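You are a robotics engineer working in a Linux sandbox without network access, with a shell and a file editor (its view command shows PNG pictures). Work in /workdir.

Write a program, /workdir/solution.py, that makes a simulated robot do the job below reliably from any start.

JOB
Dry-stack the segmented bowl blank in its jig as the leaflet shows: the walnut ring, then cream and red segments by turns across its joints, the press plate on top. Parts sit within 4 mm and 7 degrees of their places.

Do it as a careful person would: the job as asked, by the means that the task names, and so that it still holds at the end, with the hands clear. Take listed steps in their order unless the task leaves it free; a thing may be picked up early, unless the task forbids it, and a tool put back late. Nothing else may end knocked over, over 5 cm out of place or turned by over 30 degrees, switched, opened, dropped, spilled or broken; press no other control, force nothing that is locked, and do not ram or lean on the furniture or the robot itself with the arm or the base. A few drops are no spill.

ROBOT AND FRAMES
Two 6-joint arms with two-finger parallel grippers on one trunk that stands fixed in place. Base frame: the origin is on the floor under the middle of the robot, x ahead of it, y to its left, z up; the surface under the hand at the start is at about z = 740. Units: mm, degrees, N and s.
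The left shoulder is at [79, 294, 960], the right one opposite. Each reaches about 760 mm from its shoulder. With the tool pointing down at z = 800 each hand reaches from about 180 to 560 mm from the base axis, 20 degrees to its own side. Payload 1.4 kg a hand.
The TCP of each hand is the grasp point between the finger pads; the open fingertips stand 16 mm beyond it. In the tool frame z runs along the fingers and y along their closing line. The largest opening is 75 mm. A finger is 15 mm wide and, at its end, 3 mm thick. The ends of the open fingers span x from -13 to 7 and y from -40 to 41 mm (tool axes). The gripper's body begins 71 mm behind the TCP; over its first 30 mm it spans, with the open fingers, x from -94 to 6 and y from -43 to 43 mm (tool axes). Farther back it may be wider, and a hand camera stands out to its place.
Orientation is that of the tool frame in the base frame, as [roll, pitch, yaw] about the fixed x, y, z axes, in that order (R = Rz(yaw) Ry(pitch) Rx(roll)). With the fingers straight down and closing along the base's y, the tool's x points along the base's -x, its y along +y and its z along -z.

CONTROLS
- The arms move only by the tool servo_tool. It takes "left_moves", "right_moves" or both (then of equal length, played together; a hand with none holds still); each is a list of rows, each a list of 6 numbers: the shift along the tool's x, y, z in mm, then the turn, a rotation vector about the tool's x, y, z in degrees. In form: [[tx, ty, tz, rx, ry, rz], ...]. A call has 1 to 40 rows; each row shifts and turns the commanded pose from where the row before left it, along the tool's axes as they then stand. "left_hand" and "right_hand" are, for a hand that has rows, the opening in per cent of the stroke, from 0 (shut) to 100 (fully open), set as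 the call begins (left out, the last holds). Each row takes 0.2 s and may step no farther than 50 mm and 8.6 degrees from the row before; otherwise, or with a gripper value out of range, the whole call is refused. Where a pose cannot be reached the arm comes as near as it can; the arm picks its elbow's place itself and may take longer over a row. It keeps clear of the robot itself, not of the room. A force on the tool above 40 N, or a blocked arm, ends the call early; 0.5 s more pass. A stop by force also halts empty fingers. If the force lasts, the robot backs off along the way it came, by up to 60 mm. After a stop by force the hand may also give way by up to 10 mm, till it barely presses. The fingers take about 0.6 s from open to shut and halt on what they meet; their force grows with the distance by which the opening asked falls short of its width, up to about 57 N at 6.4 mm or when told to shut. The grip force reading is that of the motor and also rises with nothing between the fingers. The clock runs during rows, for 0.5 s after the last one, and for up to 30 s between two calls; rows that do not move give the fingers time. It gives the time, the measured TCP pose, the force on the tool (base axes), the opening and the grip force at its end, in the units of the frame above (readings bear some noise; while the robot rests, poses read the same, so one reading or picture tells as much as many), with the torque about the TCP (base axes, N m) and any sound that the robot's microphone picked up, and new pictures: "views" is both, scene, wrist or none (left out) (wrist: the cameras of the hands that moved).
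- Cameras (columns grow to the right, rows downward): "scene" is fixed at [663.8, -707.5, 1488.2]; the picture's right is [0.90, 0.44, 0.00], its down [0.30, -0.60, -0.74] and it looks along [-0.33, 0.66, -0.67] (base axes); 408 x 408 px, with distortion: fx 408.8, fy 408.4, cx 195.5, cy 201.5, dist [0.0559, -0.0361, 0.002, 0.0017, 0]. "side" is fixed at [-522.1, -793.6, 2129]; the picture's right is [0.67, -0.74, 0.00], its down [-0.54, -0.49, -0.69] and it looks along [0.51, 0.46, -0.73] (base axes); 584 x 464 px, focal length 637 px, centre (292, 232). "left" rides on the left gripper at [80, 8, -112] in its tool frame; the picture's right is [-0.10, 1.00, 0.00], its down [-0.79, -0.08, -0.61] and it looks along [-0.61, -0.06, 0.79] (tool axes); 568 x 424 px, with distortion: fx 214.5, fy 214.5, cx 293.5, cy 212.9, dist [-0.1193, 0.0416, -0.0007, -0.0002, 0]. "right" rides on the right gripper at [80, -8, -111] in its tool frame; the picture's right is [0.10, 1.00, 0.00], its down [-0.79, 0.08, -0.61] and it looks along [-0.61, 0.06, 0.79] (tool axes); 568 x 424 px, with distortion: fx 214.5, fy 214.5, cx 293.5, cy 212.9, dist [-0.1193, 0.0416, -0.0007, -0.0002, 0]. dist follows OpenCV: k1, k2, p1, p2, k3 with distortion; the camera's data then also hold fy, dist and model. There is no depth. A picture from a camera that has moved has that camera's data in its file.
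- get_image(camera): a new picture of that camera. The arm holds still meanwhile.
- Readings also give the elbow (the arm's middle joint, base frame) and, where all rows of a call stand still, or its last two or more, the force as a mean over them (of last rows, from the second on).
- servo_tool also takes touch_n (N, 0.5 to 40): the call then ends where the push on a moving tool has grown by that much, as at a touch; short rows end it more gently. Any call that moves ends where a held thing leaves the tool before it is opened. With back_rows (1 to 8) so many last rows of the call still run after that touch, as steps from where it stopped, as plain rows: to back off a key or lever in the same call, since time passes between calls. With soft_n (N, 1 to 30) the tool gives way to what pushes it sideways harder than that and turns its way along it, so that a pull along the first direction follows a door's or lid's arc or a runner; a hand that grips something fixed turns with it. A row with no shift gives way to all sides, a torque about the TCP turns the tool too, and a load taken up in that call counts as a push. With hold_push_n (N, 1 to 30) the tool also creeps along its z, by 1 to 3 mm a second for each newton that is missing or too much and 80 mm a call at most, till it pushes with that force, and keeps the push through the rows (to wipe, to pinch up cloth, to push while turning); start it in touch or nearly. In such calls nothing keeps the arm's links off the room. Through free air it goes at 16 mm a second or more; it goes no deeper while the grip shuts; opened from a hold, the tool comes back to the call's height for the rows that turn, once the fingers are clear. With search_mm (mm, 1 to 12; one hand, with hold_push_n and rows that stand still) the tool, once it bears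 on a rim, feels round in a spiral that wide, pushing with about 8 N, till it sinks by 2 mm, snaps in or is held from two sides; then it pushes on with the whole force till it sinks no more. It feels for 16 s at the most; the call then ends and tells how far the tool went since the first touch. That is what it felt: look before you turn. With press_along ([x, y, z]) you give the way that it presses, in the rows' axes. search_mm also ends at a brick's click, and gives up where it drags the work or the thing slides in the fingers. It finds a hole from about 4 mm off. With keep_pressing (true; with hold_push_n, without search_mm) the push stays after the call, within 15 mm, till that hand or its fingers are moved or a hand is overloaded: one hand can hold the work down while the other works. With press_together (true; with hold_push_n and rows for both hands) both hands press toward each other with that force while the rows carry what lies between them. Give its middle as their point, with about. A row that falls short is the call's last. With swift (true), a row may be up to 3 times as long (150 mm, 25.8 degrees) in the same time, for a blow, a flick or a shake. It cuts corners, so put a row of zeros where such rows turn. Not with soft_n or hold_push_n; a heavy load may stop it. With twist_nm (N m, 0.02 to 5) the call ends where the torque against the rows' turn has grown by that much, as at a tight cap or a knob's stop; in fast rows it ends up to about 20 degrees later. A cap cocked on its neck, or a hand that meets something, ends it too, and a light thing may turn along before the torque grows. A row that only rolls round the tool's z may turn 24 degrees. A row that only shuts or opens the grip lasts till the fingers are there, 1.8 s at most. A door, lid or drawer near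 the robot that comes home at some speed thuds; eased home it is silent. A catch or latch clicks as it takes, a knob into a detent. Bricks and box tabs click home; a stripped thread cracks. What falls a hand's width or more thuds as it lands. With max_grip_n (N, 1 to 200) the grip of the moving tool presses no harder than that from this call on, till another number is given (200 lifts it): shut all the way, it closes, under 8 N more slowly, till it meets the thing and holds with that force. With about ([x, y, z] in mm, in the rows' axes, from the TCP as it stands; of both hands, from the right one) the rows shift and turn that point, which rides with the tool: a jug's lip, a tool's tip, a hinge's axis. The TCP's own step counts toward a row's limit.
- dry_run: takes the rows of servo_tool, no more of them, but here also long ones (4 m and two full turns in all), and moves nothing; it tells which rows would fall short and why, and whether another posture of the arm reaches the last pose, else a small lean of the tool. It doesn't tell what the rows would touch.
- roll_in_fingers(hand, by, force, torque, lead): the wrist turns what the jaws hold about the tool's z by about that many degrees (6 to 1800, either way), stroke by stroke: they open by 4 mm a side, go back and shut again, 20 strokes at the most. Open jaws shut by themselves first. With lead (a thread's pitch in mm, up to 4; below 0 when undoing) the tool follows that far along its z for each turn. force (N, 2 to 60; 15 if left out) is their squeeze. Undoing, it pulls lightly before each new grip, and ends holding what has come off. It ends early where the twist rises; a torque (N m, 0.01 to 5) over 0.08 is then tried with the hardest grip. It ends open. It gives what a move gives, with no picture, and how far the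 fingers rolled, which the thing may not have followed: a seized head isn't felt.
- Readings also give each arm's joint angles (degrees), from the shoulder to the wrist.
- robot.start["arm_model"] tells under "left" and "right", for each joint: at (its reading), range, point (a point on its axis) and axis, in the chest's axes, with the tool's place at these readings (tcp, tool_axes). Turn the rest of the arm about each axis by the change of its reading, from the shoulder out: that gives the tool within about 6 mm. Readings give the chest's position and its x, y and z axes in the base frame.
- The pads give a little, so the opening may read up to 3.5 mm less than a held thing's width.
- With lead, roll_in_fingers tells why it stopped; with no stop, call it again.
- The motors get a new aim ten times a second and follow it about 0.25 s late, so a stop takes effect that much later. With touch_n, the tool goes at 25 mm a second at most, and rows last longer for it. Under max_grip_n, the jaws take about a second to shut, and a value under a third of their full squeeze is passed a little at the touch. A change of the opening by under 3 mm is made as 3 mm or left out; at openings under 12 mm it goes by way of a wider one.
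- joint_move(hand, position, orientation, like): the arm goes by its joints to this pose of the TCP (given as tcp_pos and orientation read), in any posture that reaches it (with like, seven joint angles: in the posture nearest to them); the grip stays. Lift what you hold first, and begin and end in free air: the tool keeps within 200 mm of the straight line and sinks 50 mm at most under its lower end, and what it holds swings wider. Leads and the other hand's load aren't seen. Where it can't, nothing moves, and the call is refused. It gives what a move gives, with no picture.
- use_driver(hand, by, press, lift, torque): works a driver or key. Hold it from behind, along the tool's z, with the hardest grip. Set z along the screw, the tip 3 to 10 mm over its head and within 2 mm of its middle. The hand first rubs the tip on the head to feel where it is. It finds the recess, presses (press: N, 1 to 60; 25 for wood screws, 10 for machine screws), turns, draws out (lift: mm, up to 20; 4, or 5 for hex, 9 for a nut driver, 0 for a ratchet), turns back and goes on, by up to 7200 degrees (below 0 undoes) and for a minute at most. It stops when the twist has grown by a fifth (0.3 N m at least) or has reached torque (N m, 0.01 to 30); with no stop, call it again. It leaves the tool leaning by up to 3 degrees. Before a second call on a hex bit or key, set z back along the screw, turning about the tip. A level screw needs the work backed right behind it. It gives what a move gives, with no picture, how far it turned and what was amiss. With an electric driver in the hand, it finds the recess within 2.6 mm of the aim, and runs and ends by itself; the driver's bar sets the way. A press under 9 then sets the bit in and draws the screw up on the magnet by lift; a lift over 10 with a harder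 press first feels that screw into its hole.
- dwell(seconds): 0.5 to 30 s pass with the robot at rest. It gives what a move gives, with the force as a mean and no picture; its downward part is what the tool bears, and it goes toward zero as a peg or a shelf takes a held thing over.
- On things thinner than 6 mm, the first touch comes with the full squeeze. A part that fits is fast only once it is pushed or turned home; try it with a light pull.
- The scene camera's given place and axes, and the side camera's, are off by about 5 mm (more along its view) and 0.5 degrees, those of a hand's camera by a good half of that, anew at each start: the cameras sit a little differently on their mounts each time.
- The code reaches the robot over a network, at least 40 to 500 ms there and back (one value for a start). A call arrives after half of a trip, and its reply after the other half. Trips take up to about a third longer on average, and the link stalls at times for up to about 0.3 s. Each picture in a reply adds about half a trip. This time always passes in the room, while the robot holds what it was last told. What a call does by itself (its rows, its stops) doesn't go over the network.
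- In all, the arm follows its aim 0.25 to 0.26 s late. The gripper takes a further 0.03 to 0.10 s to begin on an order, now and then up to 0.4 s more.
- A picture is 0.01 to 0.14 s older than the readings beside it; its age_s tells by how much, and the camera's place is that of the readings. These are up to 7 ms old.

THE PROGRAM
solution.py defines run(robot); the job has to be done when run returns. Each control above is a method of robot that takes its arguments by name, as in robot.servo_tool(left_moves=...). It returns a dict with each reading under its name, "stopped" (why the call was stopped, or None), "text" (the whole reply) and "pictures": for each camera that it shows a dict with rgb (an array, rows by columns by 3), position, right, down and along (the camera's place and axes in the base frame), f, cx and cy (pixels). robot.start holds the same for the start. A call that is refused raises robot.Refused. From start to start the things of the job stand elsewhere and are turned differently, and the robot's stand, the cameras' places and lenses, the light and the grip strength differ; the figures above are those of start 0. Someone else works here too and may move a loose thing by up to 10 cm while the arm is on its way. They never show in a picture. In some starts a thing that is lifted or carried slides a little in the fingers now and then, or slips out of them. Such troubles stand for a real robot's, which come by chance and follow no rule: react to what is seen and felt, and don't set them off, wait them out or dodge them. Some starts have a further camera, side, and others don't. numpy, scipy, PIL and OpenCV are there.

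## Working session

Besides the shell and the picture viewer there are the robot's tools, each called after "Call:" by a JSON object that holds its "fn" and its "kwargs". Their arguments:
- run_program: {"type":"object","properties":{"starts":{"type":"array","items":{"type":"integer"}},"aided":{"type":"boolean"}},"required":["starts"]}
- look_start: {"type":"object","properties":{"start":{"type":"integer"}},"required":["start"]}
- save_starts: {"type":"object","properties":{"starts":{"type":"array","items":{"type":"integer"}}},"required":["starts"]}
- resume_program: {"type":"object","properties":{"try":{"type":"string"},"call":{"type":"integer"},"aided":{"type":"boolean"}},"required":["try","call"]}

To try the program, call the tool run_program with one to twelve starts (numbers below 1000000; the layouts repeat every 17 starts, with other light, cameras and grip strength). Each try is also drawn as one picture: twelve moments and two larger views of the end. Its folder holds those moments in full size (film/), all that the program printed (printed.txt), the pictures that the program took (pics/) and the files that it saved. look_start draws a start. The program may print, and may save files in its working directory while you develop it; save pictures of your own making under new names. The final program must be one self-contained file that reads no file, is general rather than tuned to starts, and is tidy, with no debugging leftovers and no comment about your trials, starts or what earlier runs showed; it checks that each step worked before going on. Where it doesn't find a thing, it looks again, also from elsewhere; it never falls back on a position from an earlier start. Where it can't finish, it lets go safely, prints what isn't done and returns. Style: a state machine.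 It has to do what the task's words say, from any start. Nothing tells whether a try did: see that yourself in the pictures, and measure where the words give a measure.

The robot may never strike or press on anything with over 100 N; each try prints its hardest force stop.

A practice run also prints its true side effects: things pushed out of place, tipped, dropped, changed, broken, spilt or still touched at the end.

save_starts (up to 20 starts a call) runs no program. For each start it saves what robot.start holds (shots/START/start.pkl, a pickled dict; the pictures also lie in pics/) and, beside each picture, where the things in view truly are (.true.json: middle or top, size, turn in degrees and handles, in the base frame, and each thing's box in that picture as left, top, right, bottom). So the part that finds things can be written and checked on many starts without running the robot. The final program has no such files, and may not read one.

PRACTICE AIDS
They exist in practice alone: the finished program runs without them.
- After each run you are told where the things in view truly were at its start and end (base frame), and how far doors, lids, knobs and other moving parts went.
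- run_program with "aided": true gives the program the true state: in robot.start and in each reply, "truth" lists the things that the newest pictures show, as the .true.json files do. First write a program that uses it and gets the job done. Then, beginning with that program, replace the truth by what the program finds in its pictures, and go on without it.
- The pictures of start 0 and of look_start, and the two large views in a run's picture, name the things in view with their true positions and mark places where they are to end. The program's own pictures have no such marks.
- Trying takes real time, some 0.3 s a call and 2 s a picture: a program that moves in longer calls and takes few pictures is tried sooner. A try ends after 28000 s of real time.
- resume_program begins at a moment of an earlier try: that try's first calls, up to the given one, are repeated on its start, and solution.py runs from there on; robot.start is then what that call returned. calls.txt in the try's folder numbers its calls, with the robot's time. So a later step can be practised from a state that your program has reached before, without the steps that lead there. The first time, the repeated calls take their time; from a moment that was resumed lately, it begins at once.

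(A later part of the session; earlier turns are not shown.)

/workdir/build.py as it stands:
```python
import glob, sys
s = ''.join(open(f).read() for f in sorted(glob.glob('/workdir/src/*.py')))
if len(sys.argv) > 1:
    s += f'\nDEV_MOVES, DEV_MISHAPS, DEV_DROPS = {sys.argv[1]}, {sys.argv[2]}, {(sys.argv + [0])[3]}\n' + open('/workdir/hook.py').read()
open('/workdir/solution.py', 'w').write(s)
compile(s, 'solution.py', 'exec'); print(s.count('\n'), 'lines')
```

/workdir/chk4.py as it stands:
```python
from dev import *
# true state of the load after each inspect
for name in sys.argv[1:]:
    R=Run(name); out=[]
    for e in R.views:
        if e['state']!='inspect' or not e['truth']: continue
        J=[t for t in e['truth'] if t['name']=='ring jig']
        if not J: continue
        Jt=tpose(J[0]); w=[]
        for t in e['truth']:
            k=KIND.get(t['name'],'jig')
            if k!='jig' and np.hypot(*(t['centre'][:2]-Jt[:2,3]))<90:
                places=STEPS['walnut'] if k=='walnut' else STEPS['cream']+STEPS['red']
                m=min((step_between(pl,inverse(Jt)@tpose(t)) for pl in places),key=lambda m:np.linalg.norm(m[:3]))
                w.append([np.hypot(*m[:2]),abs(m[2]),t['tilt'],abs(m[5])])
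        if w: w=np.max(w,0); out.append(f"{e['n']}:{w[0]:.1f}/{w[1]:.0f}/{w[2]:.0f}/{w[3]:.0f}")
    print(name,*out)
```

```bash
cd /workdir && cat src/50_planning.py
```

```text
# ---------------------------------------------------------------- planning

FINGER_ROOM = 7.0
WAY_INTO_RING = 12 * Y + 22 * Z
AWKWARD, DETOUR, HOPELESS = 4.0, 4.0, 25.0  # costs
LOWER_RADIUS, UPPER_RADIUS = 45.9, 53.5
JIG_NEAREST, JIG_FARTHEST, JIG_NEAR_ENOUGH = 295.0, 440.0, 42.0
JIG_LEEWAY, JIG_LIFT = 49.5, 15.0


def ring_places(radius, height, angles):
    return [turn((angle - 90) * Z) @ shift([0, radius, height + THICKNESS / 2]) for angle in angles]


# The leaflet's steps, each with its places in the jig's frame.
STEPS = {'walnut': ring_places(LOWER_RADIUS, 0, np.arange(0, 360, 45)),
         'cream': ring_places(UPPER_RADIUS, THICKNESS, np.arange(22.5, 360, 90)),
         'red': ring_places(UPPER_RADIUS, THICKNESS, np.arange(67.5, 360, 90)),
         'plate': [shift(2 * THICKNESS * Z)]}


def finger_sections(heights, spacing):
    """Points of a finger's gripping face, as x, z and the finger's thickness there."""
    points = []
    for z in heights:
        back, thick = (np.interp(-z, -FINGER[:, 0], FINGER[:, k]) for k in (1, 2))
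        for share in np.linspace(0, 1, int((FINGER_FRONT - back) / spacing) + 2):
            points.append([back + share * (FINGER_FRONT - back), z, thick * (1 + share) / 2])
    return np.array(points)


FINGERTIP = finger_sections(np.arange(TIP, -10, -1), 1.0) @ [[1, 0, 0], [0, 0, 1], [0, 0, 0]]
FINGER_POINTS = np.vstack([finger_sections(np.arange(TIP, -6, -3.5), 7), finger_sections(np.arange(-10, -60, -8), 12)])
PALM_POINTS = np.array(list(itertools.product(np.linspace(-95, 8, 9), np.linspace(-45, 45, 8), [-52])))


def hand_points(width):
    """Points of the hand's surface, with the fingers both shut on this width and open."""
    x, z, thick = FINGER_POINTS.T
    fingers = [np.c_[x, side * y, z] for side in (1, -1) for y in (width / 2 + 0 * x, width / 2 + FINGER_ROOM + thick)]
    return np.vstack([CAMERA, *PALM, PALM_POINTS, *fingers])


def upright(part):
    return part.kind in LENGTHS and part.tilt > 55


def upright_frame(part):
    """For a segment that stands on a narrow face: its y is across the broad faces and its z is up."""
    up = unit(part.pose[2, :3] * [1, 1, 0])
    frame = np.eye(4)
    frame[:3, :3] = np.array([np.cross(Z, up), Z, up]).T
    return frame


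SEGMENT_DEPTHS = {14.5: 0.0, 10.8: 0.7, 7.5: 2.5}  # with their costs
SEGMENT_SLIDES = [0, -4, 4, -9, 9]
SPINS = [turn(yaw * Z) for yaw in range(0, 180, 20)]


class Grips:
    """Ways to hold a part: poses of the tool in the part's frame, and how awkward each is.

    Only a square grip holds a part truly enough to put it in the jig.
    """

    def __init__(self, tools, costs, width, square=False):
        self.tools, self.costs, self.width, self.square = np.array(tools), np.array(costs), width, square

    @classmethod
    def of(cls, part, whim=0):
        """Across a segment, or from any side on the knob or pin of something round."""
        frame = upright_frame(part) if upright(part) else np.eye(4)
        top = frame @ shift((part.shape.corners @ frame[:3, 2]).max() * Z)
        if part.kind not in LENGTHS:
            depth = 20.0 if part.kind == 'plate' else 12.0
            return cls.across([top @ spin for spin in SPINS], WIDTHS[part.kind], {depth: 0}, [0], whim, True)
        width = THICKNESS if upright(part) else WIDTHS[part.kind]
        return cls.across([top], width, SEGMENT_DEPTHS, SEGMENT_SLIDES, whim, not upright(part))

    @classmethod
    def rough(cls, part, whim):
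        """For a segment that is hard to get at: on its outermost corners along one level line or another."""
        for spin in SPINS:
            corners = carry(inverse(spin), part.corners - part.position)
            y = corners[:, 1]
            ends = corners[y < y.min() + 7], corners[y > y.max() - 7]
            top = [np.mean([end[:, 0].mean() for end in ends]), (y.min() + y.max()) / 2,
                   min(end[:, 2].max() for end in ends)]
            frame = inverse(part.pose) @ shift(part.position) @ spin @ shift(top)
            yield cls.across([frame], np.ptp(y), SEGMENT_DEPTHS, SEGMENT_SLIDES[:3], whim)

    @classmethod
    def across(cls, frames, width, depths, slides, whim, square=False):
        """The fingers close along a frame's y, with their tips at various depths below its origin."""
        tools, costs = [], []
        for frame, side, lean, depth in itertools.product(frames, (0, 180), range(-30, 41, 10), depths):
            tool = turn(side * Z) @ turn(-lean * Y) @ FINGERS_DOWN
            x, _, z = carry(tool, FINGERTIP).T
            touching = x[z < z.min() + min(depth, 12)]
            middle = (touching.min() + touching.max()) / 2
            tools += [frame @ shift([slide - middle, 0, -depth - z.min()]) @ tool for slide in slides]
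            costs += [(lean / 18) ** 2 + depths[depth] + (slide / 6) ** 2 for slide in slides]
        return cls(tools, costs + min(whim, 4) * np.random.default_rng(whim).random(len(costs)), width, square)

    def grazing(self):
        """A cost for how far each grip lowers the camera, which then sees the jig poorly."""
        return (np.minimum(self.tools[:, 2, 0], 0) / 0.2) ** 2


class Site:
    """What is known of the table: the jig, the parts and the ground."""

    def __init__(self, arms):
        self.arms = arms
        self.jig = self.ground = self.in_hand = None
        self.parts = []

    def others(self, part):
        return [thing for thing in [self.jig, *self.parts] if thing is not part]

    def on_jig(self, part):
        return (part is not self.in_hand and self.jig.gap(part.position) < JIG_RADIUS + 15
                and part.corners[:, 2].max() > self.jig.position[2] + 8)

    def load(self):
        """What lies on the jig, in the jig's frame."""
        return [Thing(part.kind, inverse(self.jig.pose) @ part.pose) for part in self.parts if self.on_jig(part)]

    def find_loose(self, views):
        """The parts that the views show besides the known ones, no more of a kind than there are."""
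        known, table, found = self.others(None), self.ground.table, []
        heights = table + np.array([17, 37, 56] if self.parts else [17, 37])
        for kind in filter(self.missing, STEPS):
            seen = find_plates(views) if kind == 'plate' else find_segments(views, kind, known, heights)
            found += seen[:self.missing(kind)]
        for part in found:
            level = self.levelled(part)
            part.pose = part.pose if level is None else level
        return found

    def move_jig(self, pose):
        for part in [part for part in self.parts if self.on_jig(part)]:
            part.pose = pose @ inverse(self.jig.pose) @ part.pose
        self.jig = Thing('jig', pose)

    def track_jig(self, view):
        """The fit of the jig where it stood, or else round there. Under the upper ring its fence tells no yaw."""
        load, loose = self.load(), [part for part in self.parts if not self.on_jig(part)]
        level = shift([*self.jig.position[:2], view.table + JIG_HEIGHT]) @ turn(heading(self.jig.pose[:3, 0]) * Z)
        yaw_doubt = 0.05 if any(part.position[2] > THICKNESS for part in load) else 1.0
        rough = locate(view, loaded_jig(load), level, spread(2.5, 2.5, 1.2, 0.4, 0.4, yaw_doubt), loose).pose
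        fit = refine(view, self.jig.shape, rough, rough, spread(0.5, 0.5, 0.4, 0.15, 0.15, yaw_doubt / 2),
                     loose + [Thing(part.kind, rough @ part.pose) for part in load])
        if fit.support < 0.7:
            fit = find_jig(view, level, load)
        if fit:
            self.move_jig(fit.pose)
        return fit

    def align(self, views):
        """Follows a turn of the jig, and makes the views agree on where it stands."""
        turned = np.median([find_turn(view, self.load(), self.jig.pose) for view in views])
        if abs(turned) > 0.7:
            self.move_jig(self.jig.pose @ turn(turned * Z))
        for view, fit in [(view, self.track_jig(view)) for view in views]:
            if fit:
                view.correct(self.jig.pose @ inverse(fit.pose))

    def levelled(self, part):
        """The pose of a part that lies flat on the ground, the jig or the lower ring, at its true height; else None."""
        if self.on_jig(part):
            floors = self.jig.position[2] + THICKNESS * np.arange(3)
        else:
            floors = [part.position[2] - self.ground.distance(part.position)]
        for height in floors - part.shape.corners[:, 2].min():
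            if part.tilt < 6 and abs(part.position[2] - height) < (4.5 if self.on_jig(part) else 6.5):
                return shift([*part.position[:2], height]) @ turn(heading(part.pose[:3, 0]) * Z)
        return None

    def measure_near(self, views, part, others):
        """The best reading of a part about where it should be."""
        kind, level = part.kind, self.levelled(part)
        pose = part.pose if level is None else level
        stacked = level is not None and self.on_jig(part) and kind in LENGTHS
        if kind == 'plate':
            doubts = [spread(4, 4, 2.5, 1, 1, 0.1)]
        elif stacked:
            doubts = [spread(off, off, 0.4, 0.4, 0.4, 1.6 * off) for off in (1.3, 4)]
        else:
            doubts = [lie_doubt(pose, 4, 2) if level is None else spread(4, 4, 0.8, 0.3, 0.3, 6)]
        guesses = [confirm(views, kind, pose, doubts[0], others)]
        if guesses[0].merit < SURE or not stacked:
            guesses += [confirm(views, kind, locate(view, part.shape, pose, doubt, others).pose, doubts[0], others,
                                0.05 * (rank + stacked)) for view in views for rank, doubt in enumerate(doubts)]
        return best_of(guesses)

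    def measure(self, views, part):
        """The best reading of a known part: about where it should be, or else near there and lying anyhow."""
        others = self.others(part)
        found = self.measure_near(views, part, others)
        if part.kind == 'plate' or found.merit > (FAIR if self.on_jig(part) else SURE):
            return found
        guesses = [confirm(views, part.kind, seed.pose, lie_doubt(seed.pose, 2, 2), others) for view in views
                   for seed in guess_segments(view, part.kind, others, [part.position[2]], part.position)]
        if guesses:
            guess = self.measure_near(views, best_of(guesses), others)
            guess.merit -= 0.1
            return best_of([found, guess])
        return found

    def shows(self, view, part):
        """Whether the view shows enough of a part to judge it by."""
        return (view.shows(view.project(part.corners)).mean() > 0.8
                and Outline(view, part.shape, part.pose, self.others(part)).count > 11)

    def find_again(self, views, part, least=FAIR):
        """Measures a known part anew by those views that show it. Returns the merit, or 0 if that is too low."""
        showing = [view for view in views if self.shows(view, part)]
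        found = showing and self.measure(showing, part)
        if not found or found.merit < least:
            return 0.0
        part.pose = found.pose
        return found.merit

    def exposed(self):
        """The parts on the jig that nothing covers."""
        return [part for part in self.parts if self.on_jig(part) and not any(
            other.position[2] > part.position[2] + 6 and other.gap(part.position) < other.shape.radius + 5
            for other in self.parts)]

    def gauge(self, views, part):
        """Follows a covered segment's slide into or out of the ring by what still shows of its edges."""
        slides = np.outer(np.arange(-7, 4, 0.5), np.r_[part.pose[:3, 1], 0, 0, 0])
        outlines = [(view, Outline(view, part.shape, part.pose, self.others(part))) for view in views]
        count = sum(outline.count for _, outline in outlines)
        if count >= FEWEST_PIECES:
            score = sum(outline.count * outline.match(view, slides, 0.8) for view, outline in outlines if outline.count)
            if score.max() / count > max(score[~slides.any(1)].item() / count + 0.25, 0.6):
                part.pose = moved(part.pose, slides[score.argmax()])

    def missing(self, kind):
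        return len(STEPS[kind]) - sum(part.kind == kind for part in self.parts)

    def find_seated(self, views):
        """Looks for missing parts in the empty places."""
        for kind, places in self.progress()[1].items():
            for part in (Thing(kind, self.jig.pose @ place) for place in places if self.missing(kind)):
                showing = [view for view in views if self.shows(view, part)]
                if showing and all(other.distance(part.position) > 7.5 for other in self.parts):
                    part = self.measure_near(showing, part, self.others(part))
                    if part.merit > FAIR and self.in_a_place(part):
                        self.parts.append(part)

    def out_of_reach(self, place):
        """How far a jig at this place is from where the hands work well all round it."""
        reach = min(np.hypot(*(place - arm_base(arm.side))[:2]) for arm in self.arms)
        return max(reach - JIG_FARTHEST, JIG_NEAREST - place[0], 0)

    def way_for_jig(self, drawn, leeway):
        """The shift over free ground that brings the jig best into reach; None where there is little to gain.

        Added to what it has been drawn, the shift stays within the leeway if that brings the jig near enough.
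        """
        def free(way):
            rim = here + way + (JIG_RADIUS + 2) * np.c_[COMPASS, 0 * COMPASS[:, 0]]
            return (np.ptp(self.ground.distance(rim)) < 1
                    and all(part.gap(here + way) > JIG_RADIUS + part.shape.radius for part in loose))

        here, loose = self.jig.position, [part for part in self.parts if not self.on_jig(part)]
        ways = [0 * Z] + [way for angle in range(0, 360, 10)
                          for way in itertools.takewhile(free, np.outer(range(14, 140, 5), direction(angle)))]
        modest = [way for way in ways if np.linalg.norm(drawn + way) <= max(leeway, np.linalg.norm(drawn))
                  and self.out_of_reach(here + way) < JIG_NEAR_ENOUGH]
        way = min(modest or ways, key=lambda way: self.out_of_reach(here + way) + 0.3 * np.linalg.norm(way))
        return way if self.out_of_reach(here + way) < self.out_of_reach(here) - 10 else None

    def sits(self, part, place):
        miss = step_between(place, inverse(self.jig.pose) @ part.pose)
        turned = miss[3:5] if part.kind == 'plate' else miss[3:]
        return np.hypot(*miss[:2]) < 2.5 and abs(miss[2]) < 3.5 and np.linalg.norm(turned) < 5

    def in_a_place(self, part):
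        return any(self.sits(part, place) for place in STEPS[part.kind])

    def progress(self):
        """The parts that sit in their places on sound footing, and the empty places of each step."""
        seated, empty, gaps = [], {}, []
        for kind, places in STEPS.items():
            empty[kind] = []
            for place in places:
                part = next((part for part in self.parts if part.kind == kind and self.sits(part, place)), None)
                reach = 70 if kind == 'plate' else 30
                if part and not any(gap[2] < place[2, 3] - 5 and np.hypot(*(gap - place[:3, 3])[:2]) < reach
                                    for gap in gaps):
                    seated.append(part)
                else:
                    empty[kind].append(place)
                    gaps.append(place[:3, 3])
        return seated, {kind: places for kind, places in empty.items() if places}

    def next_step(self):
        return next(iter(self.progress()[1]), None)

    def clearance(self, tools, width, obstacles):
        points = carry(tools, hand_points(width))
        room = self.ground.distance(points)
        for thing in obstacles:
            low, high = thing.corners.min(0) - 6, thing.corners.max(0) + 6
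            near = np.all((points > low) & (points < high), -1)
            if near.any():
                room[near] = np.minimum(room[near], thing.distance(points[near]))
        return room.min(1)

    def effort(self, pose, grips, obstacles, way_in=25 * Z, least_room=0.8, leeway=0):
        """For each arm and grip, how hard it is to hold the part at this pose; infinite where it can't be."""
        tools, opening = pose @ grips.tools, grips.width + 2 * FINGER_ROOM
        effort = np.max([[arm.strain(shift(way) @ tools, opening, leeway) for arm in self.arms]
                         for way in (0 * Z, way_in)], axis=0)
        reached = (effort < HOPELESS).any(0)
        if reached.any():
            near = [thing for thing in obstacles if thing.gap(pose[:3, 3]) < 150 + thing.shape.radius]
            room = self.clearance(tools[reached], grips.width, near)
            effort[:, reached] += np.where(room > least_room, 2 * ramp(room, 4, 0) ** 2, np.inf)
        return np.where(effort < HOPELESS, effort, np.inf)

    def free_spots(self, part, count=10):
        """Level places with room for the part and the fingers, nearest to its way to the jig first."""
        need = 8 + part.shape.radius
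        free = self.ground.room > need
        for thing in self.others(part):
            free &= np.linalg.norm(GRID - thing.position[:2], axis=-1) > need + 4 + min(thing.shape.radius, JIG_RADIUS)
        places = GRID[free & (GRID[..., 0] > 245)]
        reach = np.max([np.linalg.norm(places - arm_base(arm.side)[:2], axis=1) for arm in self.arms], axis=0)
        detour = sum(np.linalg.norm(places - thing.position[:2], axis=1) for thing in (part, self.jig))
        spots = []
        for place in places[np.argsort(detour + 3 * np.maximum(reach, 440))]:
            if all(np.hypot(*(place - spot[:2])) > 40 for spot in spots):
                spots.append(np.r_[place, -self.ground.distance(np.r_[place, 0])])
                if len(spots) == count:
                    break
        return spots


def set_down_poses(part, spot):
    """Poses in which to let go of the part there; an upright one is tilted so far that it falls flat."""
    turns = [turn(tilt * X) @ inverse(upright_frame(part)) for tilt in (55, -55)] if upright(part) else [np.eye(4)]
    rise = [(3 if upright(part) else 0) - carry(pose, part.shape.corners)[:, 2].min() for pose in turns]
    return [shift(spot + up * Z) @ turn(yaw * Z) @ pose for pose, up in zip(turns, rise) for yaw in range(0, 360, 30)]


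class Options:
    """Poses that a part might have, with the effort for each pose, arm and grip."""

    def __init__(self, site, grips, poses, efforts, in_jig=False):
        self.site, self.grips, self.poses, self.efforts, self.in_jig = site, grips, poses, np.array(efforts), in_jig
        self.least = (self.efforts + grips.costs).min()

    @classmethod
    def as_it_lies(cls, site, part, grips):
        obstacles = site.others(part)
        return cls(site, grips, [part.pose], [site.effort(part.pose, grips, obstacles)])

    @classmethod
    def in_place(cls, site, kind, place, grips, obstacles):
        """A segment in its place, or the plate turned in any way."""
        poses = [site.jig.pose @ place @ spin for spin in (SPINS if kind == 'plate' else SPINS[:1])]
        efforts = [site.effort(pose, grips, obstacles, pose[:3, :3] @ WAY_INTO_RING) for pose in poses]
        return cls(site, grips, poses, efforts + grips.grazing(), in_jig=True)

    @classmethod
    def on_table(cls, site, part, grips, fallback):
        """The part at free spots, the first ones preferred; failing these, at the fallback pose."""
        choices = [(pose, 0.1 * rank) for rank, spot in enumerate(site.free_spots(part))
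                   for pose in set_down_poses(part, spot)] + [(fallback, HOPELESS)]
        efforts = [cost + site.effort(pose, grips, site.others(part)) for pose, cost in choices]
        return cls(site, grips, [pose for pose, _ in choices], efforts)


class Move:
    """The easiest way to take a part from where it lies to one of the poses offered."""

    def __init__(self, part, start, end):
        total = start.efforts[0] + end.efforts.min(0) + start.grips.costs
        arm, grip = np.unravel_index(total.argmin(), total.shape)
        self.part, self.origin, self.site, self.cost = part, part.pose, start.site, total.min()
        self.arm, self.grip, self.width = self.site.arms[arm], start.grips.tools[grip], start.grips.width
        self.aim_at(end, end.efforts[:, arm, grip].argmin())

    def aim_at(self, options, choice):
        self.choice, self.in_jig = choice, options.in_jig
        self.end = (inverse(self.site.jig.pose) if self.in_jig else np.eye(4)) @ options.poses[choice]

    def goal(self, offset=0 * Z):
        """The part's pose at its end, or off it: along its place's axes in the jig, else along the base's."""
        return self.site.jig.pose @ self.end @ shift(offset) if self.in_jig else shift(offset) @ self.end


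def ways_to_take(site, part, whim):
    """The usual grips or, where these are much harder, rough ones."""
    usual = Options.as_it_lies(site, part, Grips.of(part, whim))
    if usual.least < AWKWARD or part.kind not in LENGTHS:
        return usual
    ways = [usual] + [Options.as_it_lies(site, part, grips) for grips in Grips.rough(part, whim)]
    return min(ways, key=lambda way: way.least + DETOUR * (way is not usual))


def move_aside(site, part, start, place=None):
    """A move to a free spot, and the cost of going on from there to the place."""
    spots = Options.on_table(site, part, start.grips, part.pose)
    onward = np.zeros(len(spots.poses))
    if place:
        onward = (spots.efforts + place.efforts.min(0) + start.grips.costs).min((1, 2))
    spots.efforts += onward[:, None, None]
    move = Move(part, start, spots)
    return move, onward[move.choice]


def possible_moves(site, whim):
    """Moves that bring the job on, the best first. `whim` varies the choice of grips after a failure."""
    seated, empty = site.progress()
    kind, places = next(iter(empty.items()))
    loose = [part for part in site.parts if part not in seated]
    strays = sorted((part for part in loose if site.on_jig(part)), key=lambda part: -part.position[2])
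    wanted = strays or [part for part in loose if part.kind == kind]
    starts = {part: ways_to_take(site, part, whim) for part in wanted}
    ready = [part for part in wanted if part.kind == kind and len(strays) < 2 and starts[part].grips.square]
    if ready:
        obstacles = [thing for thing in site.others(None) if thing not in strays]
        ends = [Options.in_place(site, kind, place, starts[ready[0]].grips, obstacles) for place in places]
        moves = [[Move(part, starts[part], end) for end in ends] for part in ready]
        costs = np.array([[move.cost for move in row] for row in moves])
        relayed = np.array([[starts[part].least + end.least + DETOUR for end in ends] for part in ready])
        apart = [3.0 * all(part.gap(end.poses[0][:3, 3]) > 45 for part in seated) for end in ends]
        pairs = zip(*linear_sum_assignment(np.minimum(costs, relayed).clip(0, 99)))
        for i, j in sorted(pairs, key=lambda pair: min(costs[pair], relayed[pair]) + apart[pair[1]]):
            if relayed[i, j] < costs[i, j]:
                relay, onward = move_aside(site, ready[i], starts[ready[i]], ends[j])
                if onward < costs[i, j] - DETOUR / 2:
                    yield relay
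            yield moves[i][j]
    for part in wanted:
        if part in strays or part not in ready:
            yield move_aside(site, part, starts[part])[0]
```

```bash
cd /workdir && for d in runs/027_*; do echo "== $d"; grep -c "inspect miss" $d/printed.txt; grep "verify\|: \|finish" $d/printed.txt | cut -c1-140 | tail -8; done; cat pr2.sh
```

```text
== runs/027_start103
18
[94 238s 67c] verify walnut worst [2.8 0.  0.1 2. ]
[345 666s 88c] verify walnut worst [1.2 0.2 0.2 1.2]
[418 817s 104c] verify cream worst [1.5 0.2 0.2 1. ]
[579 1126s 123c] verify red worst [1.7 0.2 0.5 1.4]
[625 1210s 129c] verify red worst [1.7 0.2 0.5 1.4]
[786 1525s 155c] verify plate worst [1.7 0.4 0.6 1.4]
== runs/027_start105
17
[342 769s 93c] verify cream worst [1.1 0.1 0.3 0.9]
[481 1066s 106c] verify red worst [1.7 0.2 0.6 1.1]
[523 1163s 114c] verify red worst [1.7 0.2 0.6 1.1]
[685 1562s 142c] verify plate worst [1.7 0.4 0.4 1.1]
== runs/027_start106
16
grip: the fingers are blocked on their way to the part
[112 264s 72c] verify walnut worst [1.2 0.  0.3 0.5]
[392 742s 136c] verify cream worst [1.2 0.3 0.4 1. ]
[581 1075s 159c] verify red worst [2.5 0.3 0.6 0.9]
[777 1466s 802c] verify plate worst [1.4 0.3 0.6 1. ]
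== runs/027_start111
15
[260 603s 86c] verify walnut worst [1.3 0.4 0.4 0.9]
[301 692s 91c] verify walnut worst [1.3 0.2 0.2 1.5]
[363 846s 102c] verify cream worst [1.4 0.2 0.2 1.7]
[526 1182s 119c] verify red worst [1.4 0.2 0.4 1. ]
[600 1346s 129c] verify red worst [1.7 0.4 0.5 1. ]
== runs/027_start113
8
grip: the fingers do not hold the walnut part
[205 457s 92c] verify walnut worst [1.  0.1 0.1 1.2]
[354 881s 487c] verify walnut worst [1.2 0.2 0.3 0.7]
== runs/027_start114
17
[409 748s 104c] verify cream worst [2.8 0.2 0.4 0.8]
[453 827s 111c] verify cream worst [1.2 0.3 0.5 1.4]
[516 949s 122c] verify cream worst [1.2 0.2 0.5 1.3]
[571 1065s 133c] verify red worst [1.2 0.2 0.4 1.5]
[611 1140s 140c] verify red worst [1.2 0.2 0.3 1.1]
[729 1354s 156c] verify plate worst [1.3 0.4 0.5 1.1]
approach: the plate part is not where it was
[748 1406s 163c] verify plate worst [1.3 0.4 0.7 1.2]
== runs/027_start115
16
[75 212s 80c] verify walnut worst None
[386 730s 108c] verify cream worst [1.9 0.2 0.2 0.6]
[580 1093s 134c] verify red worst [1.9 0.3 0.4 2.2]
[785 1463s 783c] verify plate worst [2.4 0.5 0.7 2.2]
== runs/027_start117
12
grip: the fingers do not hold the walnut part
[68 198s 73c] verify walnut worst None
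[397 782s 139c] verify cream worst [1.  0.2 0.2 0.6]
[444 862s 145c] verify cream worst [2.9 0.2 0.3 1.3]
grip: the fingers do not hold the cream part
[584 1120s 165c] verify cream worst [1.2 0.2 0.5 0.6]
plan: no part that is needed next can be taken to its place
#!/bin/bash
# one-line digest of runs: only the unusual lines
for r in "$@"; do
echo "== $r: $(grep -c '] plan' runs/$r/printed.txt) plans, $(grep -c '] verify' runs/$r/printed.txt) verifies, $(grep -c -- '-> spot' runs/$r/printed.txt) spots"
grep -v '^ *$' runs/$r/printed.txt | grep -B1 -v '] recover\|] set_aside\|] plan\|] inspect\|] verify\|] calibrate\|] fit_plate\|] finish\|] survey\|look_for.*True' | grep -v '^--' | sed 's/  */ /g; s/ [0-9]*s [0-9]*c//; s/\[ /[/g' | cut -c1-120 | head -${N:-24}
done
```

```bash
cd /workdir && cat > memlog.sh <<'EOF'
#!/bin/bash
while true; do echo "$(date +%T) $(free -m | awk '/Mem/{print $3, $7}') $(ps -eo rss,comm --sort=-rss | awk 'NR>1 && NR<8{printf "%d ", $1/1000}')"; sleep 20; done > /workdir/mem.log
EOF
chmod +x memlog.sh; (setsid nohup ./memlog.sh >/dev/null 2>&1 &); sleep 1; cat mem.log; python build.py 55 14 0
```

```text
2227 linescat: mem.log: No such file or directory
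```

```bash
cd /workdir && sleep 2; cat mem.log; ps aux | grep memlog | head; for d in runs/027_*; do echo "== $d"; grep "inspect miss" $d/printed.txt | sed 's/.*miss//' | tr -d '\n' | sed 's/  */ /g' | cut -c1-600; echo; done
```

```text
agent     4647  0.0  0.0   4320  2664 ?        S    12:28   0:00 grep memlog
== runs/027_start103
 [-0.1 -0.3 3.2 -0. ] [ 0.8 -0. -0.1 -0.1] [-0.8 -0.3 -0. -0.1] [-0.2 0.3 -0.1 -0.6] [ 0.3 0.3 -0.3 0.4] [ 0.7 0.5 0.2 -1. ] [ 0.9 0.2 -0.1 -0.2] [ 0. 0.1 1.2 -0. ] [ 0.3 0.5 0. -0.4] [-0.8 -0.9 -0.3 -0.6] [-0.2 -0.2 -0.2 0.2] [-0.1 -0.2 -0.2 0.3] [-0.8 -0.4 -0.2 0.8] [ 0.3 0.6 1.8 -0.5] [-0.9 -0.6 0.3 0.3] [ 0.6 0.8 -0.3 -0.6] [-0.3 1. -0.7 0.5] [ 0.2 -0.3 -0.8 -0.3]

== runs/027_start105
 [-0.1 0.4 -0.2 -0.6] [ 0.6 0.7 0.1 -0.3] [-0.1 0.7 0. 0.1] [ 0.6 0.7 -0.1 0.2] [ 0.2 0.4 -0. 0.6] [-0.6 0.3 -0.2 -1.1] [ 0. 0.7 -0.2 -0.5] [-0. 0.2 2.5 -0.2] [-0.1 0.6 -0.1 0.4] [-0.5 0.6 0.1 -0.3] [-0.6 -0.2 0.2 0.5] [ 0.1 0.4 2.8 -0.3] [ 0.4 -0. 2.4 0.5] [ 0.8 -0.5 0.1 0.2] [-1.1 0.1 -0.5 0.6] [-0.7 -1. 0.1 -0.6] [-0.2 0.1 -0.8 -0. ]

== runs/027_start106
 [-1.4 -0.1 -0.1 -0.6] [ 0.7 0.4 0.1 -0.6] [-0. 1. 0.1 -0. ] [-0.5 0.2 -0.1 -0.1] [-0.4 -0.5 -0.1 0.2] [-1.4 -0.1 -0.1 -0.5] [-0.4 -0.3 0. -0.1] [-0.5 0.4 0.1 0.7] [ 0.2 -1.3 -0.5 -0.5] [-1.9 -1.5 0. -0.5] [ 0.7 0.1 -0.3 1. ] [ 0.8 0.2 -0.3 0.2] [ 0.6 -0.2 -0.3 0.3] [-0.8 0. 0.1 1.1] [-0.8 -0.4 -0.1 0.1] [-0.3 -0.2 -0.1 -0.2]

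== runs/027_start111
 [ 0.4 0.8 0.4 -0.7] [-0.9 0.5 -0.1 -0.1] [-0.1 0.9 -0. -0.1] [-0.2 0.4 -0.1 0.3] [ 0.1 -1.2 -0.2 -0.1] [-0.1 0.2 2.7 -0.1] [-0.4 0.5 1.7 0.1] [-0.3 0.3 -0.3 0.6] [-0.3 0.8 0.1 -0.6] [ 0. -1.3 0.1 0.4] [-0.6 0.5 -0.3 0.2] [ 1.1 -1.2 -0.2 0.3] [ 0.2 0.2 -0.7 -0.8] [ 0.5 -0.3 0.5 -0.2] [-0.6 -0. 0.2 0.4]

== runs/027_start113
 [-0.3 0.6 -0.2 0.2] [-0.8 0.5 -0. -0.8] [-0.4 -0.2 -0.1 0.3] [-1.1 0.5 -0.1 -0.5] [ 0. 1.1 0. -0.1] [ 0.1 0.4 2.8 -0. ] [-0.6 0.8 -0. -0.2] [-0.2 -0.2 -0.3 0.6]

== runs/027_start114
 [ 0.6 -0.4 -0.4 -1.1] [-0.6 0.8 -0.2 -0.4] [ 0.3 0.9 -0.2 0.3] [-0.7 0.8 -0.3 -0.4] [ 0.4 0.2 -0.1 0.8] [ 0.9 0.7 -0.2 0. ] [ 0.1 0.8 0.3 -0.3] [0.1 0.3 0.1 0.1] [ 0. -0.4 3.4 -0.2] [-0.2 -0.1 3.7 -0.3] [ 0.2 0.2 3.5 -0.8] [0.3 0.3 3. 1.1] [ 0.5 0.9 -0.1 0.5] [0.2 0.2 3.4 0.3] [1. 0.4 0.1 0. ] [ 0.9 0.5 0.2 -1.2] [-0.1 -1.2 -0.1 -0.2]

== runs/027_start115
 [-0.4 0.1 -0.1 0.1] [0.1 0.8 0.2 0.2] [-0.7 0.5 -0. -0.7] [ 0.6 -0.3 0.1 0.6] [ 0.6 0. 0.1 -0.8] [-1.1 -1. -0.2 -0.3] [ 0.1 0.3 -0.1 0. ] [ 0.1 -0.1 -0.1 0.2] [-0.3 -0.1 0.2 0.4] [ 0.5 -0.4 -0.5 0.3] [-0.1 -0.7 0. -0.3] [0.2 0.1 1.4 0.1] [ 0.8 1.1 -0.1 0. ] [ 1. -1.2 0. -0.2] [-1.1 0.1 -0.1 0.4] [ 0.2 -0.5 -0.3 0.1]

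== runs/027_start117
 [ 0. 1.1 -0.1 -0. ] [ 0.9 0.7 0.1 -0.5] [-0.8 0.4 -0.2 -0.1] [-0. 0.9 0.1 0.3] [-0.8 -0.3 -0. 0.9] [ 0.1 0.1 -0. 0. ] [ 0.6 0.4 0.1 -0.5] [0.4 0.5 2.9 0.2] [-1. 0.4 3. 0. ] [ 0.4 0.4 -0. 0.1] [-0.1 0.4 -0.3 -0.3] [ 0.3 0.3 -0.1 0.3]
cat: mem.log: No such file or directory
```

Call:
{"fn": "run_program", "kwargs": {"starts": [103,105,111,114,117], "aided": true}}

```text
start 103: the program ran to its end; ended at 1726 s after 878 calls; force stops 0; side effects: none; picture: runs/028_start103/film.png
truly, at the start (base frame, mm): ring jig middle [401.0, 99.0, 779.0], turned 16.0 degrees; walnut segment middle [210.0, 308.0, 752.0], turned -108.0 degrees; walnut segment middle [266.0, 390.0, 758.0], turned -78.0 degrees; walnut segment middle [277.0, 513.0, 758.0], turned -176.0 degrees; walnut segment middle [341.0, 298.0, 758.0], turned -93.0 degrees; walnut segment middle [339.0, 388.0, 758.0], turned -86.0 degrees; walnut segment middle [373.0, 481.0, 758.0], turned 91.0 degrees; walnut segment middle [396.0, 327.0, 758.0], turned -67.0 degrees; walnut segment middle [459.0, 338.0, 758.0], turned -44.0 degrees; maple segment middle [295.0, -139.0, 758.0], turned 96.0 degrees; padauk segment middle [256.0, -215.0, 758.0], turned 27.0 degrees; maple segment middle [359.0, -106.0, 758.0], turned -84.0 degrees; padauk segment middle [354.0, -182.0, 758.0], turned 127.0 degrees; maple segment middle [423.0, -106.0, 758.0], turned -96.0 degrees; padauk segment middle [428.0, -182.0, 758.0], turned 36.0 degrees; maple segment middle [500.0, -68.0, 758.0], turned -92.0 degrees
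truly, at the end (base frame, mm): ring jig middle [401.0, 99.0, 779.0], turned 15.0 degrees; walnut segment middle [414.0, 55.0, 775.0], turned -166.0 degrees; walnut segment middle [356.0, 87.0, 775.0], turned -75.0 degrees; walnut segment middle [423.0, 140.0, 775.0], turned 151.0 degrees; walnut segment middle [388.0, 144.0, 775.0], turned -164.0 degrees; walnut segment middle [361.0, 122.0, 775.0], turned -120.0 degrees; walnut segment middle [442.0, 76.0, 775.0], turned 60.0 degrees; walnut segment middle [446.0, 111.0, 775.0], turned 105.0 degrees; walnut segment middle [377.0, 60.0, 775.0], turned -30.0 degrees; maple segment middle [442.0, 132.0, 793.0], turned 128.0 degrees; padauk segment middle [454.0, 92.0, 793.0], turned 82.0 degrees; maple segment middle [368.0, 141.0, 793.0], turned -143.0 degrees; padauk segment middle [347.0, 106.0, 793.0], turned -96.0 degrees; maple segment middle [435.0, 56.0, 793.0], turned 38.0 degrees; padauk segment middle [394.0, 46.0, 793.0], turned -8.0 degrees; maple segment middle [359.0, 66.0, 793.0], turned -52.0 degrees

start 105: the program ran to its end; ended at 1815 s after 773 calls; force stops 0; side effects: none; picture: runs/028_start105/film.png
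truly, at the start (base frame, mm): ring jig middle [342.0, 136.0, 779.0], turned 27.0 degrees; walnut segment middle [203.0, 318.0, 758.0], turned -55.0 degrees; walnut segment middle [236.0, 452.0, 758.0], turned 67.0 degrees; walnut segment middle [223.0, 552.0, 758.0], turned 37.0 degrees; walnut segment middle [291.0, 341.0, 758.0], turned -97.0 degrees; walnut segment middle [295.0, 431.0, 758.0], turned -90.0 degrees; walnut segment middle [316.0, 553.0, 758.0], turned 37.0 degrees; walnut segment middle [356.0, 338.0, 758.0], turned -89.0 degrees; walnut segment middle [415.0, 362.0, 758.0], turned 12.0 degrees; maple segment middle [243.0, -24.0, 758.0], turned 149.0 degrees; padauk segment middle [230.0, -168.0, 758.0], turned 55.0 degrees; maple segment middle [309.0, -56.0, 758.0], turned -84.0 degrees; padauk segment middle [361.0, -266.0, 749.0], turned 19.0 degrees; maple segment middle [373.0, -56.0, 758.0], turned -96.0 degrees; padauk segment middle [378.0, -199.0, 758.0], turned -135.0 degrees; maple segment middle [463.0, -100.0, 758.0], turned -17.0 degrees
truly, at the end (base frame, mm): ring jig middle [288.0, 136.0, 779.0], turned 18.0 degrees; walnut segment middle [247.0, 157.0, 775.0], turned -116.0 degrees; walnut segment middle [308.0, 177.0, 775.0], turned 154.0 degrees; walnut segment middle [243.0, 122.0, 775.0], turned -72.0 degrees; walnut segment middle [273.0, 179.0, 775.0], turned -161.0 degrees; walnut segment middle [266.0, 96.0, 775.0], turned -27.0 degrees; maple segment middle [291.0, 190.0, 793.0], turned 177.0 degrees; padauk segment middle [246.0, 100.0, 793.0], turned -49.0 degrees; maple segment middle [234.0, 139.0, 793.0], turned -93.0 degrees; padauk segment middle [323.0, 94.0, 793.0], turned 41.0 degrees; maple segment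 middle [341.0, 132.0, 793.0], turned 87.0 degrees; padauk segment middle [328.0, 171.0, 793.0], turned 132.0 degrees; maple segment middle [282.0, 83.0, 793.0], turned -3.0 degrees; padauk segment middle [253.0, 177.0, 793.0], turned -138.0 degrees; press plate middle [288.0, 136.0, 822.0], turned 41.0 degrees; walnut segments board middle [345.0, 434.0, 744.0], turned -93.0 degrees

start 111: the program ran to its end; ended at 1784 s after 802 calls; force stops 0; side effects: none; picture: runs/028_start111/film.png
truly, at the start (base frame, mm): ring jig middle [316.0, 142.0, 779.0], turned 67.0 degrees; walnut segment middle [193.0, 368.0, 758.0], turned -151.0 degrees; walnut segment middle [230.0, 448.0, 758.0], turned -95.0 degrees; walnut segment middle [214.0, 509.0, 758.0], turned -171.0 degrees; walnut segment middle [290.0, 358.0, 758.0], turned -94.0 degrees; walnut segment middle [290.0, 448.0, 758.0], turned -87.0 degrees; walnut segment middle [294.0, 559.0, 758.0], turned 79.0 degrees; walnut segment middle [335.0, 399.0, 758.0], turned 108.0 degrees; walnut segment middle [396.0, 401.0, 758.0], turned -33.0 degrees; maple segment middle [198.0, -111.0, 758.0], turned -99.0 degrees; padauk segment middle [184.0, -198.0, 756.0], turned 34.0 degrees; maple segment middle [301.0, -53.0, 758.0], turned -82.0 degrees; padauk segment middle [318.0, -194.0, 758.0], turned -97.0 degrees; maple segment middle [365.0, -51.0, 758.0], turned -94.0 degrees; padauk segment middle [369.0, -155.0, 758.0], turned -87.0 degrees; maple segment middle [431.0, -31.0, 758.0], turned -127.0 degrees
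truly, at the end (base frame, mm): ring jig middle [316.0, 142.0, 779.0], turned 67.0 degrees; walnut segment middle [333.0, 100.0, 775.0], turned 22.0 degrees; walnut segment middle [273.0, 125.0, 775.0], turned -68.0 degrees; walnut segment middle [298.0, 184.0, 775.0], turned -158.0 degrees; walnut segment middle [298.0, 101.0, 775.0], turned -23.0 degrees; walnut segment middle [358.0, 161.0, 775.0], turned 114.0 degrees; walnut segment middle [359.0, 124.0, 775.0], turned 68.0 degrees; maple segment middle [368.0, 141.0, 793.0], turned 91.0 degrees; padauk segment middle [354.0, 180.0, 793.0], turned 136.0 degrees; maple segment middle [263.0, 142.0, 793.0], turned -90.0 degrees; padauk segment middle [279.0, 180.0, 793.0], turned -135.0 degrees; maple segment middle [318.0, 87.0, 793.0], turned -1.0 degrees; padauk segment middle [354.0, 104.0, 793.0], turned 45.0 degrees; maple segment middle [316.0, 196.0, 793.0], turned 179.0 degrees; padauk segment middle [278.0, 104.0, 793.0], turned -45.0 degrees; press plate middle [316.0, 142.0, 822.0], turned -12.0 degrees

start 114: the program ran to its end; ended at 1318 s after 711 calls; force stops 0; side effects: none; picture: runs/028_start114/film.png
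truly, at the start (base frame, mm): ring jig middle [315.0, 97.0, 779.0], turned 41.0 degrees; walnut segment middle [220.0, 329.0, 758.0], turned -95.0 degrees; walnut segment middle [234.0, 397.0, 758.0], turned -153.0 degrees; walnut segment middle [223.0, 478.0, 758.0], turned 40.0 degrees; walnut segment middle [280.0, 323.0, 758.0], turned -100.0 degrees; walnut segment middle [289.0, 412.0, 758.0], turned -93.0 degrees; walnut segment middle [298.0, 502.0, 758.0], turned -99.0 degrees; walnut segment middle [344.0, 316.0, 758.0], turned -92.0 degrees; walnut segment middle [414.0, 347.0, 758.0], turned -87.0 degrees; maple segment middle [232.0, -193.0, 758.0], turned 3.0 degrees; padauk segment middle [236.0, -273.0, 758.0], turned 163.0 degrees; maple segment middle [307.0, -110.0, 758.0], turned -82.0 degrees; padauk segment middle [311.0, -214.0, 758.0], turned -88.0 degrees; maple segment middle [371.0, -107.0, 758.0], turned -94.0 degrees; padauk segment middle [375.0, -211.0, 758.0], turned -87.0 degrees; maple segment middle [456.0, -91.0, 758.0], turned -114.0 degrees
truly, at the end (base frame, mm): ring jig middle [315.0, 97.0, 779.0], turned 41.0 degrees; walnut segment middle [345.0, 62.0, 775.0], turned 41.0 degrees; walnut segment middle [311.0, 51.0, 775.0], turned -5.0 degrees; walnut segment middle [269.0, 102.0, 775.0], turned -94.0 degrees; walnut segment middle [318.0, 144.0, 775.0], turned 176.0 degrees; walnut segment middle [285.0, 133.0, 775.0], turned -139.0 degrees; walnut segment middle [280.0, 67.0, 775.0], turned -50.0 degrees; maple segment middle [333.0, 46.0, 793.0], turned 19.0 degrees; padauk segment middle [339.0, 145.0, 793.0], turned 153.0 degrees; maple segment middle [297.0, 147.0, 793.0], turned -162.0 degrees; padauk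 segment middle [363.0, 72.0, 793.0], turned 64.0 degrees; maple segment middle [264.0, 80.0, 793.0], turned -71.0 degrees; padauk segment middle [267.0, 120.0, 793.0], turned -115.0 degrees; maple segment middle [365.0, 113.0, 793.0], turned 108.0 degrees; padauk segment middle [293.0, 49.0, 793.0], turned -26.0 degrees; press plate middle [315.0, 97.0, 822.0], turned 0.0 degrees

start 117: the program ran to its end; ended at 1452 s after 780 calls; force stops 0; side effects: none; picture: runs/028_start117/film.png
truly, at the start (base frame, mm): ring jig middle [332.0, 98.0, 779.0], turned 81.0 degrees; walnut segment middle [189.0, 325.0, 758.0], turned 29.0 degrees; walnut segment middle [224.0, 436.0, 758.0], turned -99.0 degrees; walnut segment middle [230.0, 526.0, 758.0], turned -92.0 degrees; walnut segment middle [291.0, 376.0, 758.0], turned 111.0 degrees; walnut segment middle [304.0, 445.0, 758.0], turned 77.0 degrees; walnut segment middle [285.0, 549.0, 758.0], turned -135.0 degrees; walnut segment middle [349.0, 373.0, 758.0], turned -95.0 degrees; walnut segment middle [405.0, 375.0, 758.0], turned -30.0 degrees; maple segment middle [198.0, -107.0, 758.0], turned 125.0 degrees; padauk segment middle [183.0, -205.0, 758.0], turned 52.0 degrees; maple segment middle [277.0, -87.0, 758.0], turned -84.0 degrees; padauk segment middle [277.0, -169.0, 758.0], turned 120.0 degrees; maple segment middle [341.0, -88.0, 758.0], turned -96.0 degrees; padauk segment middle [338.0, -224.0, 758.0], turned -115.0 degrees; maple segment middle [429.0, -134.0, 758.0], turned -137.0 degrees
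truly, at the end (base frame, mm): ring jig middle [332.0, 98.0, 779.0], turned 81.0 degrees; walnut segment middle [377.0, 91.0, 775.0], turned 81.0 degrees; walnut segment middle [369.0, 125.0, 775.0], turned 126.0 degrees; walnut segment middle [359.0, 61.0, 775.0], turned 36.0 degrees; walnut segment middle [324.0, 53.0, 775.0], turned -9.0 degrees; walnut segment middle [295.0, 71.0, 775.0], turned -54.0 degrees; walnut segment middle [338.0, 142.0, 775.0], turned 171.0 degrees; walnut segment middle [304.0, 134.0, 775.0], turned -144.0 degrees; walnut segment middle [286.0, 104.0, 775.0], turned -99.0 degrees; maple segment middle [384.0, 111.0, 793.0], turned 104.0 degrees; padauk segment middle [359.0, 145.0, 793.0], turned 149.0 degrees; maple segment middle [345.0, 46.0, 793.0], turned 14.0 degrees; padauk segment middle [304.0, 52.0, 793.0], turned -31.0 degrees; maple segment middle [280.0, 85.0, 793.0], turned -76.0 degrees; padauk segment middle [286.0, 125.0, 793.0], turned -121.0 degrees; maple segment middle [318.0, 149.0, 793.0], turned -166.0 degrees
```

```bash
cd /workdir; awk '{print}' mem.log | sort -k2 -n | head -4; ./pr2.sh 028_start103 028_start105 028_start111 028_start114 028_start117; python chk4.py 028_start103 028_start105 028_start111 028_start114 028_start117 2>&1 | tail -20; cat nbr0.py
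```

```text
12:47:03 2488 [307, 306, 299, 295, 291, 20, 16]
12:45:43 2501 [308, 304, 301, 301, 298, 20, 16]
12:46:23 2512 [303, 301, 298, 298, 270, 19, 16]
12:44:43 2521 [301, 298, 296, 293, 292, 20, 16]
== 028_start103: 24 plans, 9 verifies, 5 spots
[877] verify None worst [1.8 0.9 0.6 1.6]
The blank is stacked and the press plate is on.
== 028_start105: 21 plans, 10 verifies, 4 spots
[54] plan jig [244.8 140.4 765.6] tilt 0 left cost 0.1 lean 0 -> spot [293.8 140.4 765.6]
[71] draw_jig [244.8 140.4] -> [293.8 140.4] at [293.3 137.2 765.4]
[772] verify None worst [2.3 1. 0.6 1.9]
The blank is stacked and the press plate is on.
== 028_start111: 23 plans, 6 verifies, 5 spots
[801] verify None worst [2. 1.1 0.5 1.3]
The blank is stacked and the press plate is on.
== 028_start114: 20 plans, 7 verifies, 3 spots
[710] verify None worst [1.7 1.1 0.3 0.7]
The blank is stacked and the press plate is on.
== 028_start117: 22 plans, 6 verifies, 5 spots
[779] verify None worst [1.7 0.8 0.4 1.1]
The blank is stacked and the press plate is on.
028_start103 85:1.3/0/0/0 117:1.6/0/0/0 158:2.3/0/0/1 202:2.3/0/0/1 239:1.6/0/0/1 276:1.6/0/0/1 309:1.6/0/0/1 326:1.6/0/0/1 344:1.6/0/0/1 381:1.6/0/180/178 423:1.6/1/180/178 456:1.6/1/180/178 494:4.5/1/180/179 535:3.5/1/180/179 575:1.6/1/180/179 593:1.6/1/180/179 629:1.6/1/180/179 681:2.8/1/180/179 720:2.8/1/180/179 745:2.8/1/180/179 776:2.8/1/180/179 794:2.8/1/180/179 833:1.6/1/180/179 869:1.6/1/180/179
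028_start105 112:0.8/0/0/1 145:3.0/0/0/0 176:3.0/0/0/0 211:1.2/0/0/1 256:1.4/0/0/1 290:1.5/0/0/1 329:1.5/0/0/1 355:1.5/0/0/1 387:1.5/0/0/1 428:1.5/0/0/1 462:1.5/0/0/1 499:2.2/0/0/2 543:2.2/0/0/2 584:1.5/1/0/1 620:1.8/1/0/2 646:1.8/1/0/2 681:1.8/1/0/2 699:1.8/1/0/2 734:1.8/1/0/2 765:1.8/1/0/2
028_start111 92:1.9/0/0/1 126:1.2/0/0/0 162:1.9/0/0/1 193:1.2/0/0/1 234:1.2/0/0/1 267:1.2/0/0/1 297:1.6/0/0/1 320:1.6/0/0/1 356:2.0/0/0/1 398:2.0/0/0/1 431:2.0/0/0/1 464:1.6/1/0/1 485:1.6/1/0/1 519:3.5/1/0/2 557:2.0/1/0/2 595:2.0/1/0/2 629:2.1/1/0/2 653:2.1/1/0/2 690:2.1/1/0/2 711:2.1/1/0/2 728:2.1/1/0/2 762:2.0/1/0/2 794:2.9/1/0/2
028_start114 85:0.8/0/0/0 118:0.8/0/0/1 150:1.8/0/0/0 181:2.0/0/0/1 212:2.0/0/0/1 247:1.8/0/0/1 276:1.8/0/0/1 311:1.8/0/0/1 351:1.8/0/0/1 394:1.8/0/0/1 418:1.8/0/0/1 450:1.8/0/0/1 470:1.8/0/0/1 501:1.8/0/0/1 544:1.8/0/0/1 586:1.8/0/0/1 620:1.8/0/0/1 637:1.8/0/0/1 673:1.8/0/0/1 703:1.8/0/0/1
028_start117 85:2.0/0/0/0 116:2.0/0/0/0 151:2.3/0/0/1 191:2.3/0/0/1 228:2.3/0/0/1 261:1.5/0/0/1 298:1.8/0/0/1 318:1.8/0/0/1 349:1.8/0/0/0 392:1.8/0/0/0 432:1.8/1/0/0 452:1.8/1/0/0 487:1.8/1/0/1 508:1.8/1/0/1 545:1.8/1/0/1 587:1.8/1/0/1 630:1.8/1/0/1 667:1.8/1/0/1 688:1.8/1/0/1 705:1.8/1/0/1 739:1.8/1/0/1 771:1.8/1/0/1
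from dev import *
# how far the neighbours in the same ring truly move, by phase of a placing
def pos(e,z): return [np.array(t['centre'],float) for t in e['truth'] if KIND.get(t['name']) in LENGTHS and abs(t['centre'][2]-z)<1.6]
def shifts(a,b,goal):
    out=[]
    for p in pos(a,goal[2]):
        if 25<np.hypot(*(p-goal)[:2])<52:
            q=min(pos(b,goal[2]),key=lambda q:np.linalg.norm(q-p),default=None)
            if q is not None and np.linalg.norm(q-p)<10: out.append(np.hypot(*(q-p)[:2]))
    return out
res={}
for name in sys.argv[1:]:
    try: R=Run(name)
    except Exception: continue
    S=[e for e in R.log if e['type']=='state']
    for k,e in enumerate(S[:-2]):
        if e['name']!='fit_segment' or S[k+1]['name']!='release': continue
        a,b=S[k-1]['n'],e['n']; V=[v for v in R.views if a<v['n']<=b and v['truth']]; I=next((v for v in R.views if v['n']>b and v['truth']),None)
        if not V or not I: continue
        goal=e['after']['goal']; g=goal[:3,3].copy(); upper=g[2]>785; g[2]=793 if upper else 775
        out=[v for v in V if (inverse(goal)@v['tool']@v['before']['hold'])[1,3]>7]
        if not out or out[-1] is V[-1]: continue
        near=np.hypot(*(g-arm_base(R.cal[V[0]['arm']].side))[:2])<370
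        for ph,(x,y) in dict(slide=(out[-1],V[-1]),lower=(V[-1],I)).items():
            res.setdefault((name[:3]>='024',upper,near,ph),[]).extend(shifts(x,y,g))
for k in sorted(res):
    v=np.array(res[k]); print('new' if k[0] else 'old','upper' if k[1] else 'lower','near' if k[2] else 'far ',k[3],len(v),'mean %.2f  >1.5: %.2f  >2.5: %.2f'%(v.mean(),(v>1.5).mean(),(v>2.5).mean()))
```

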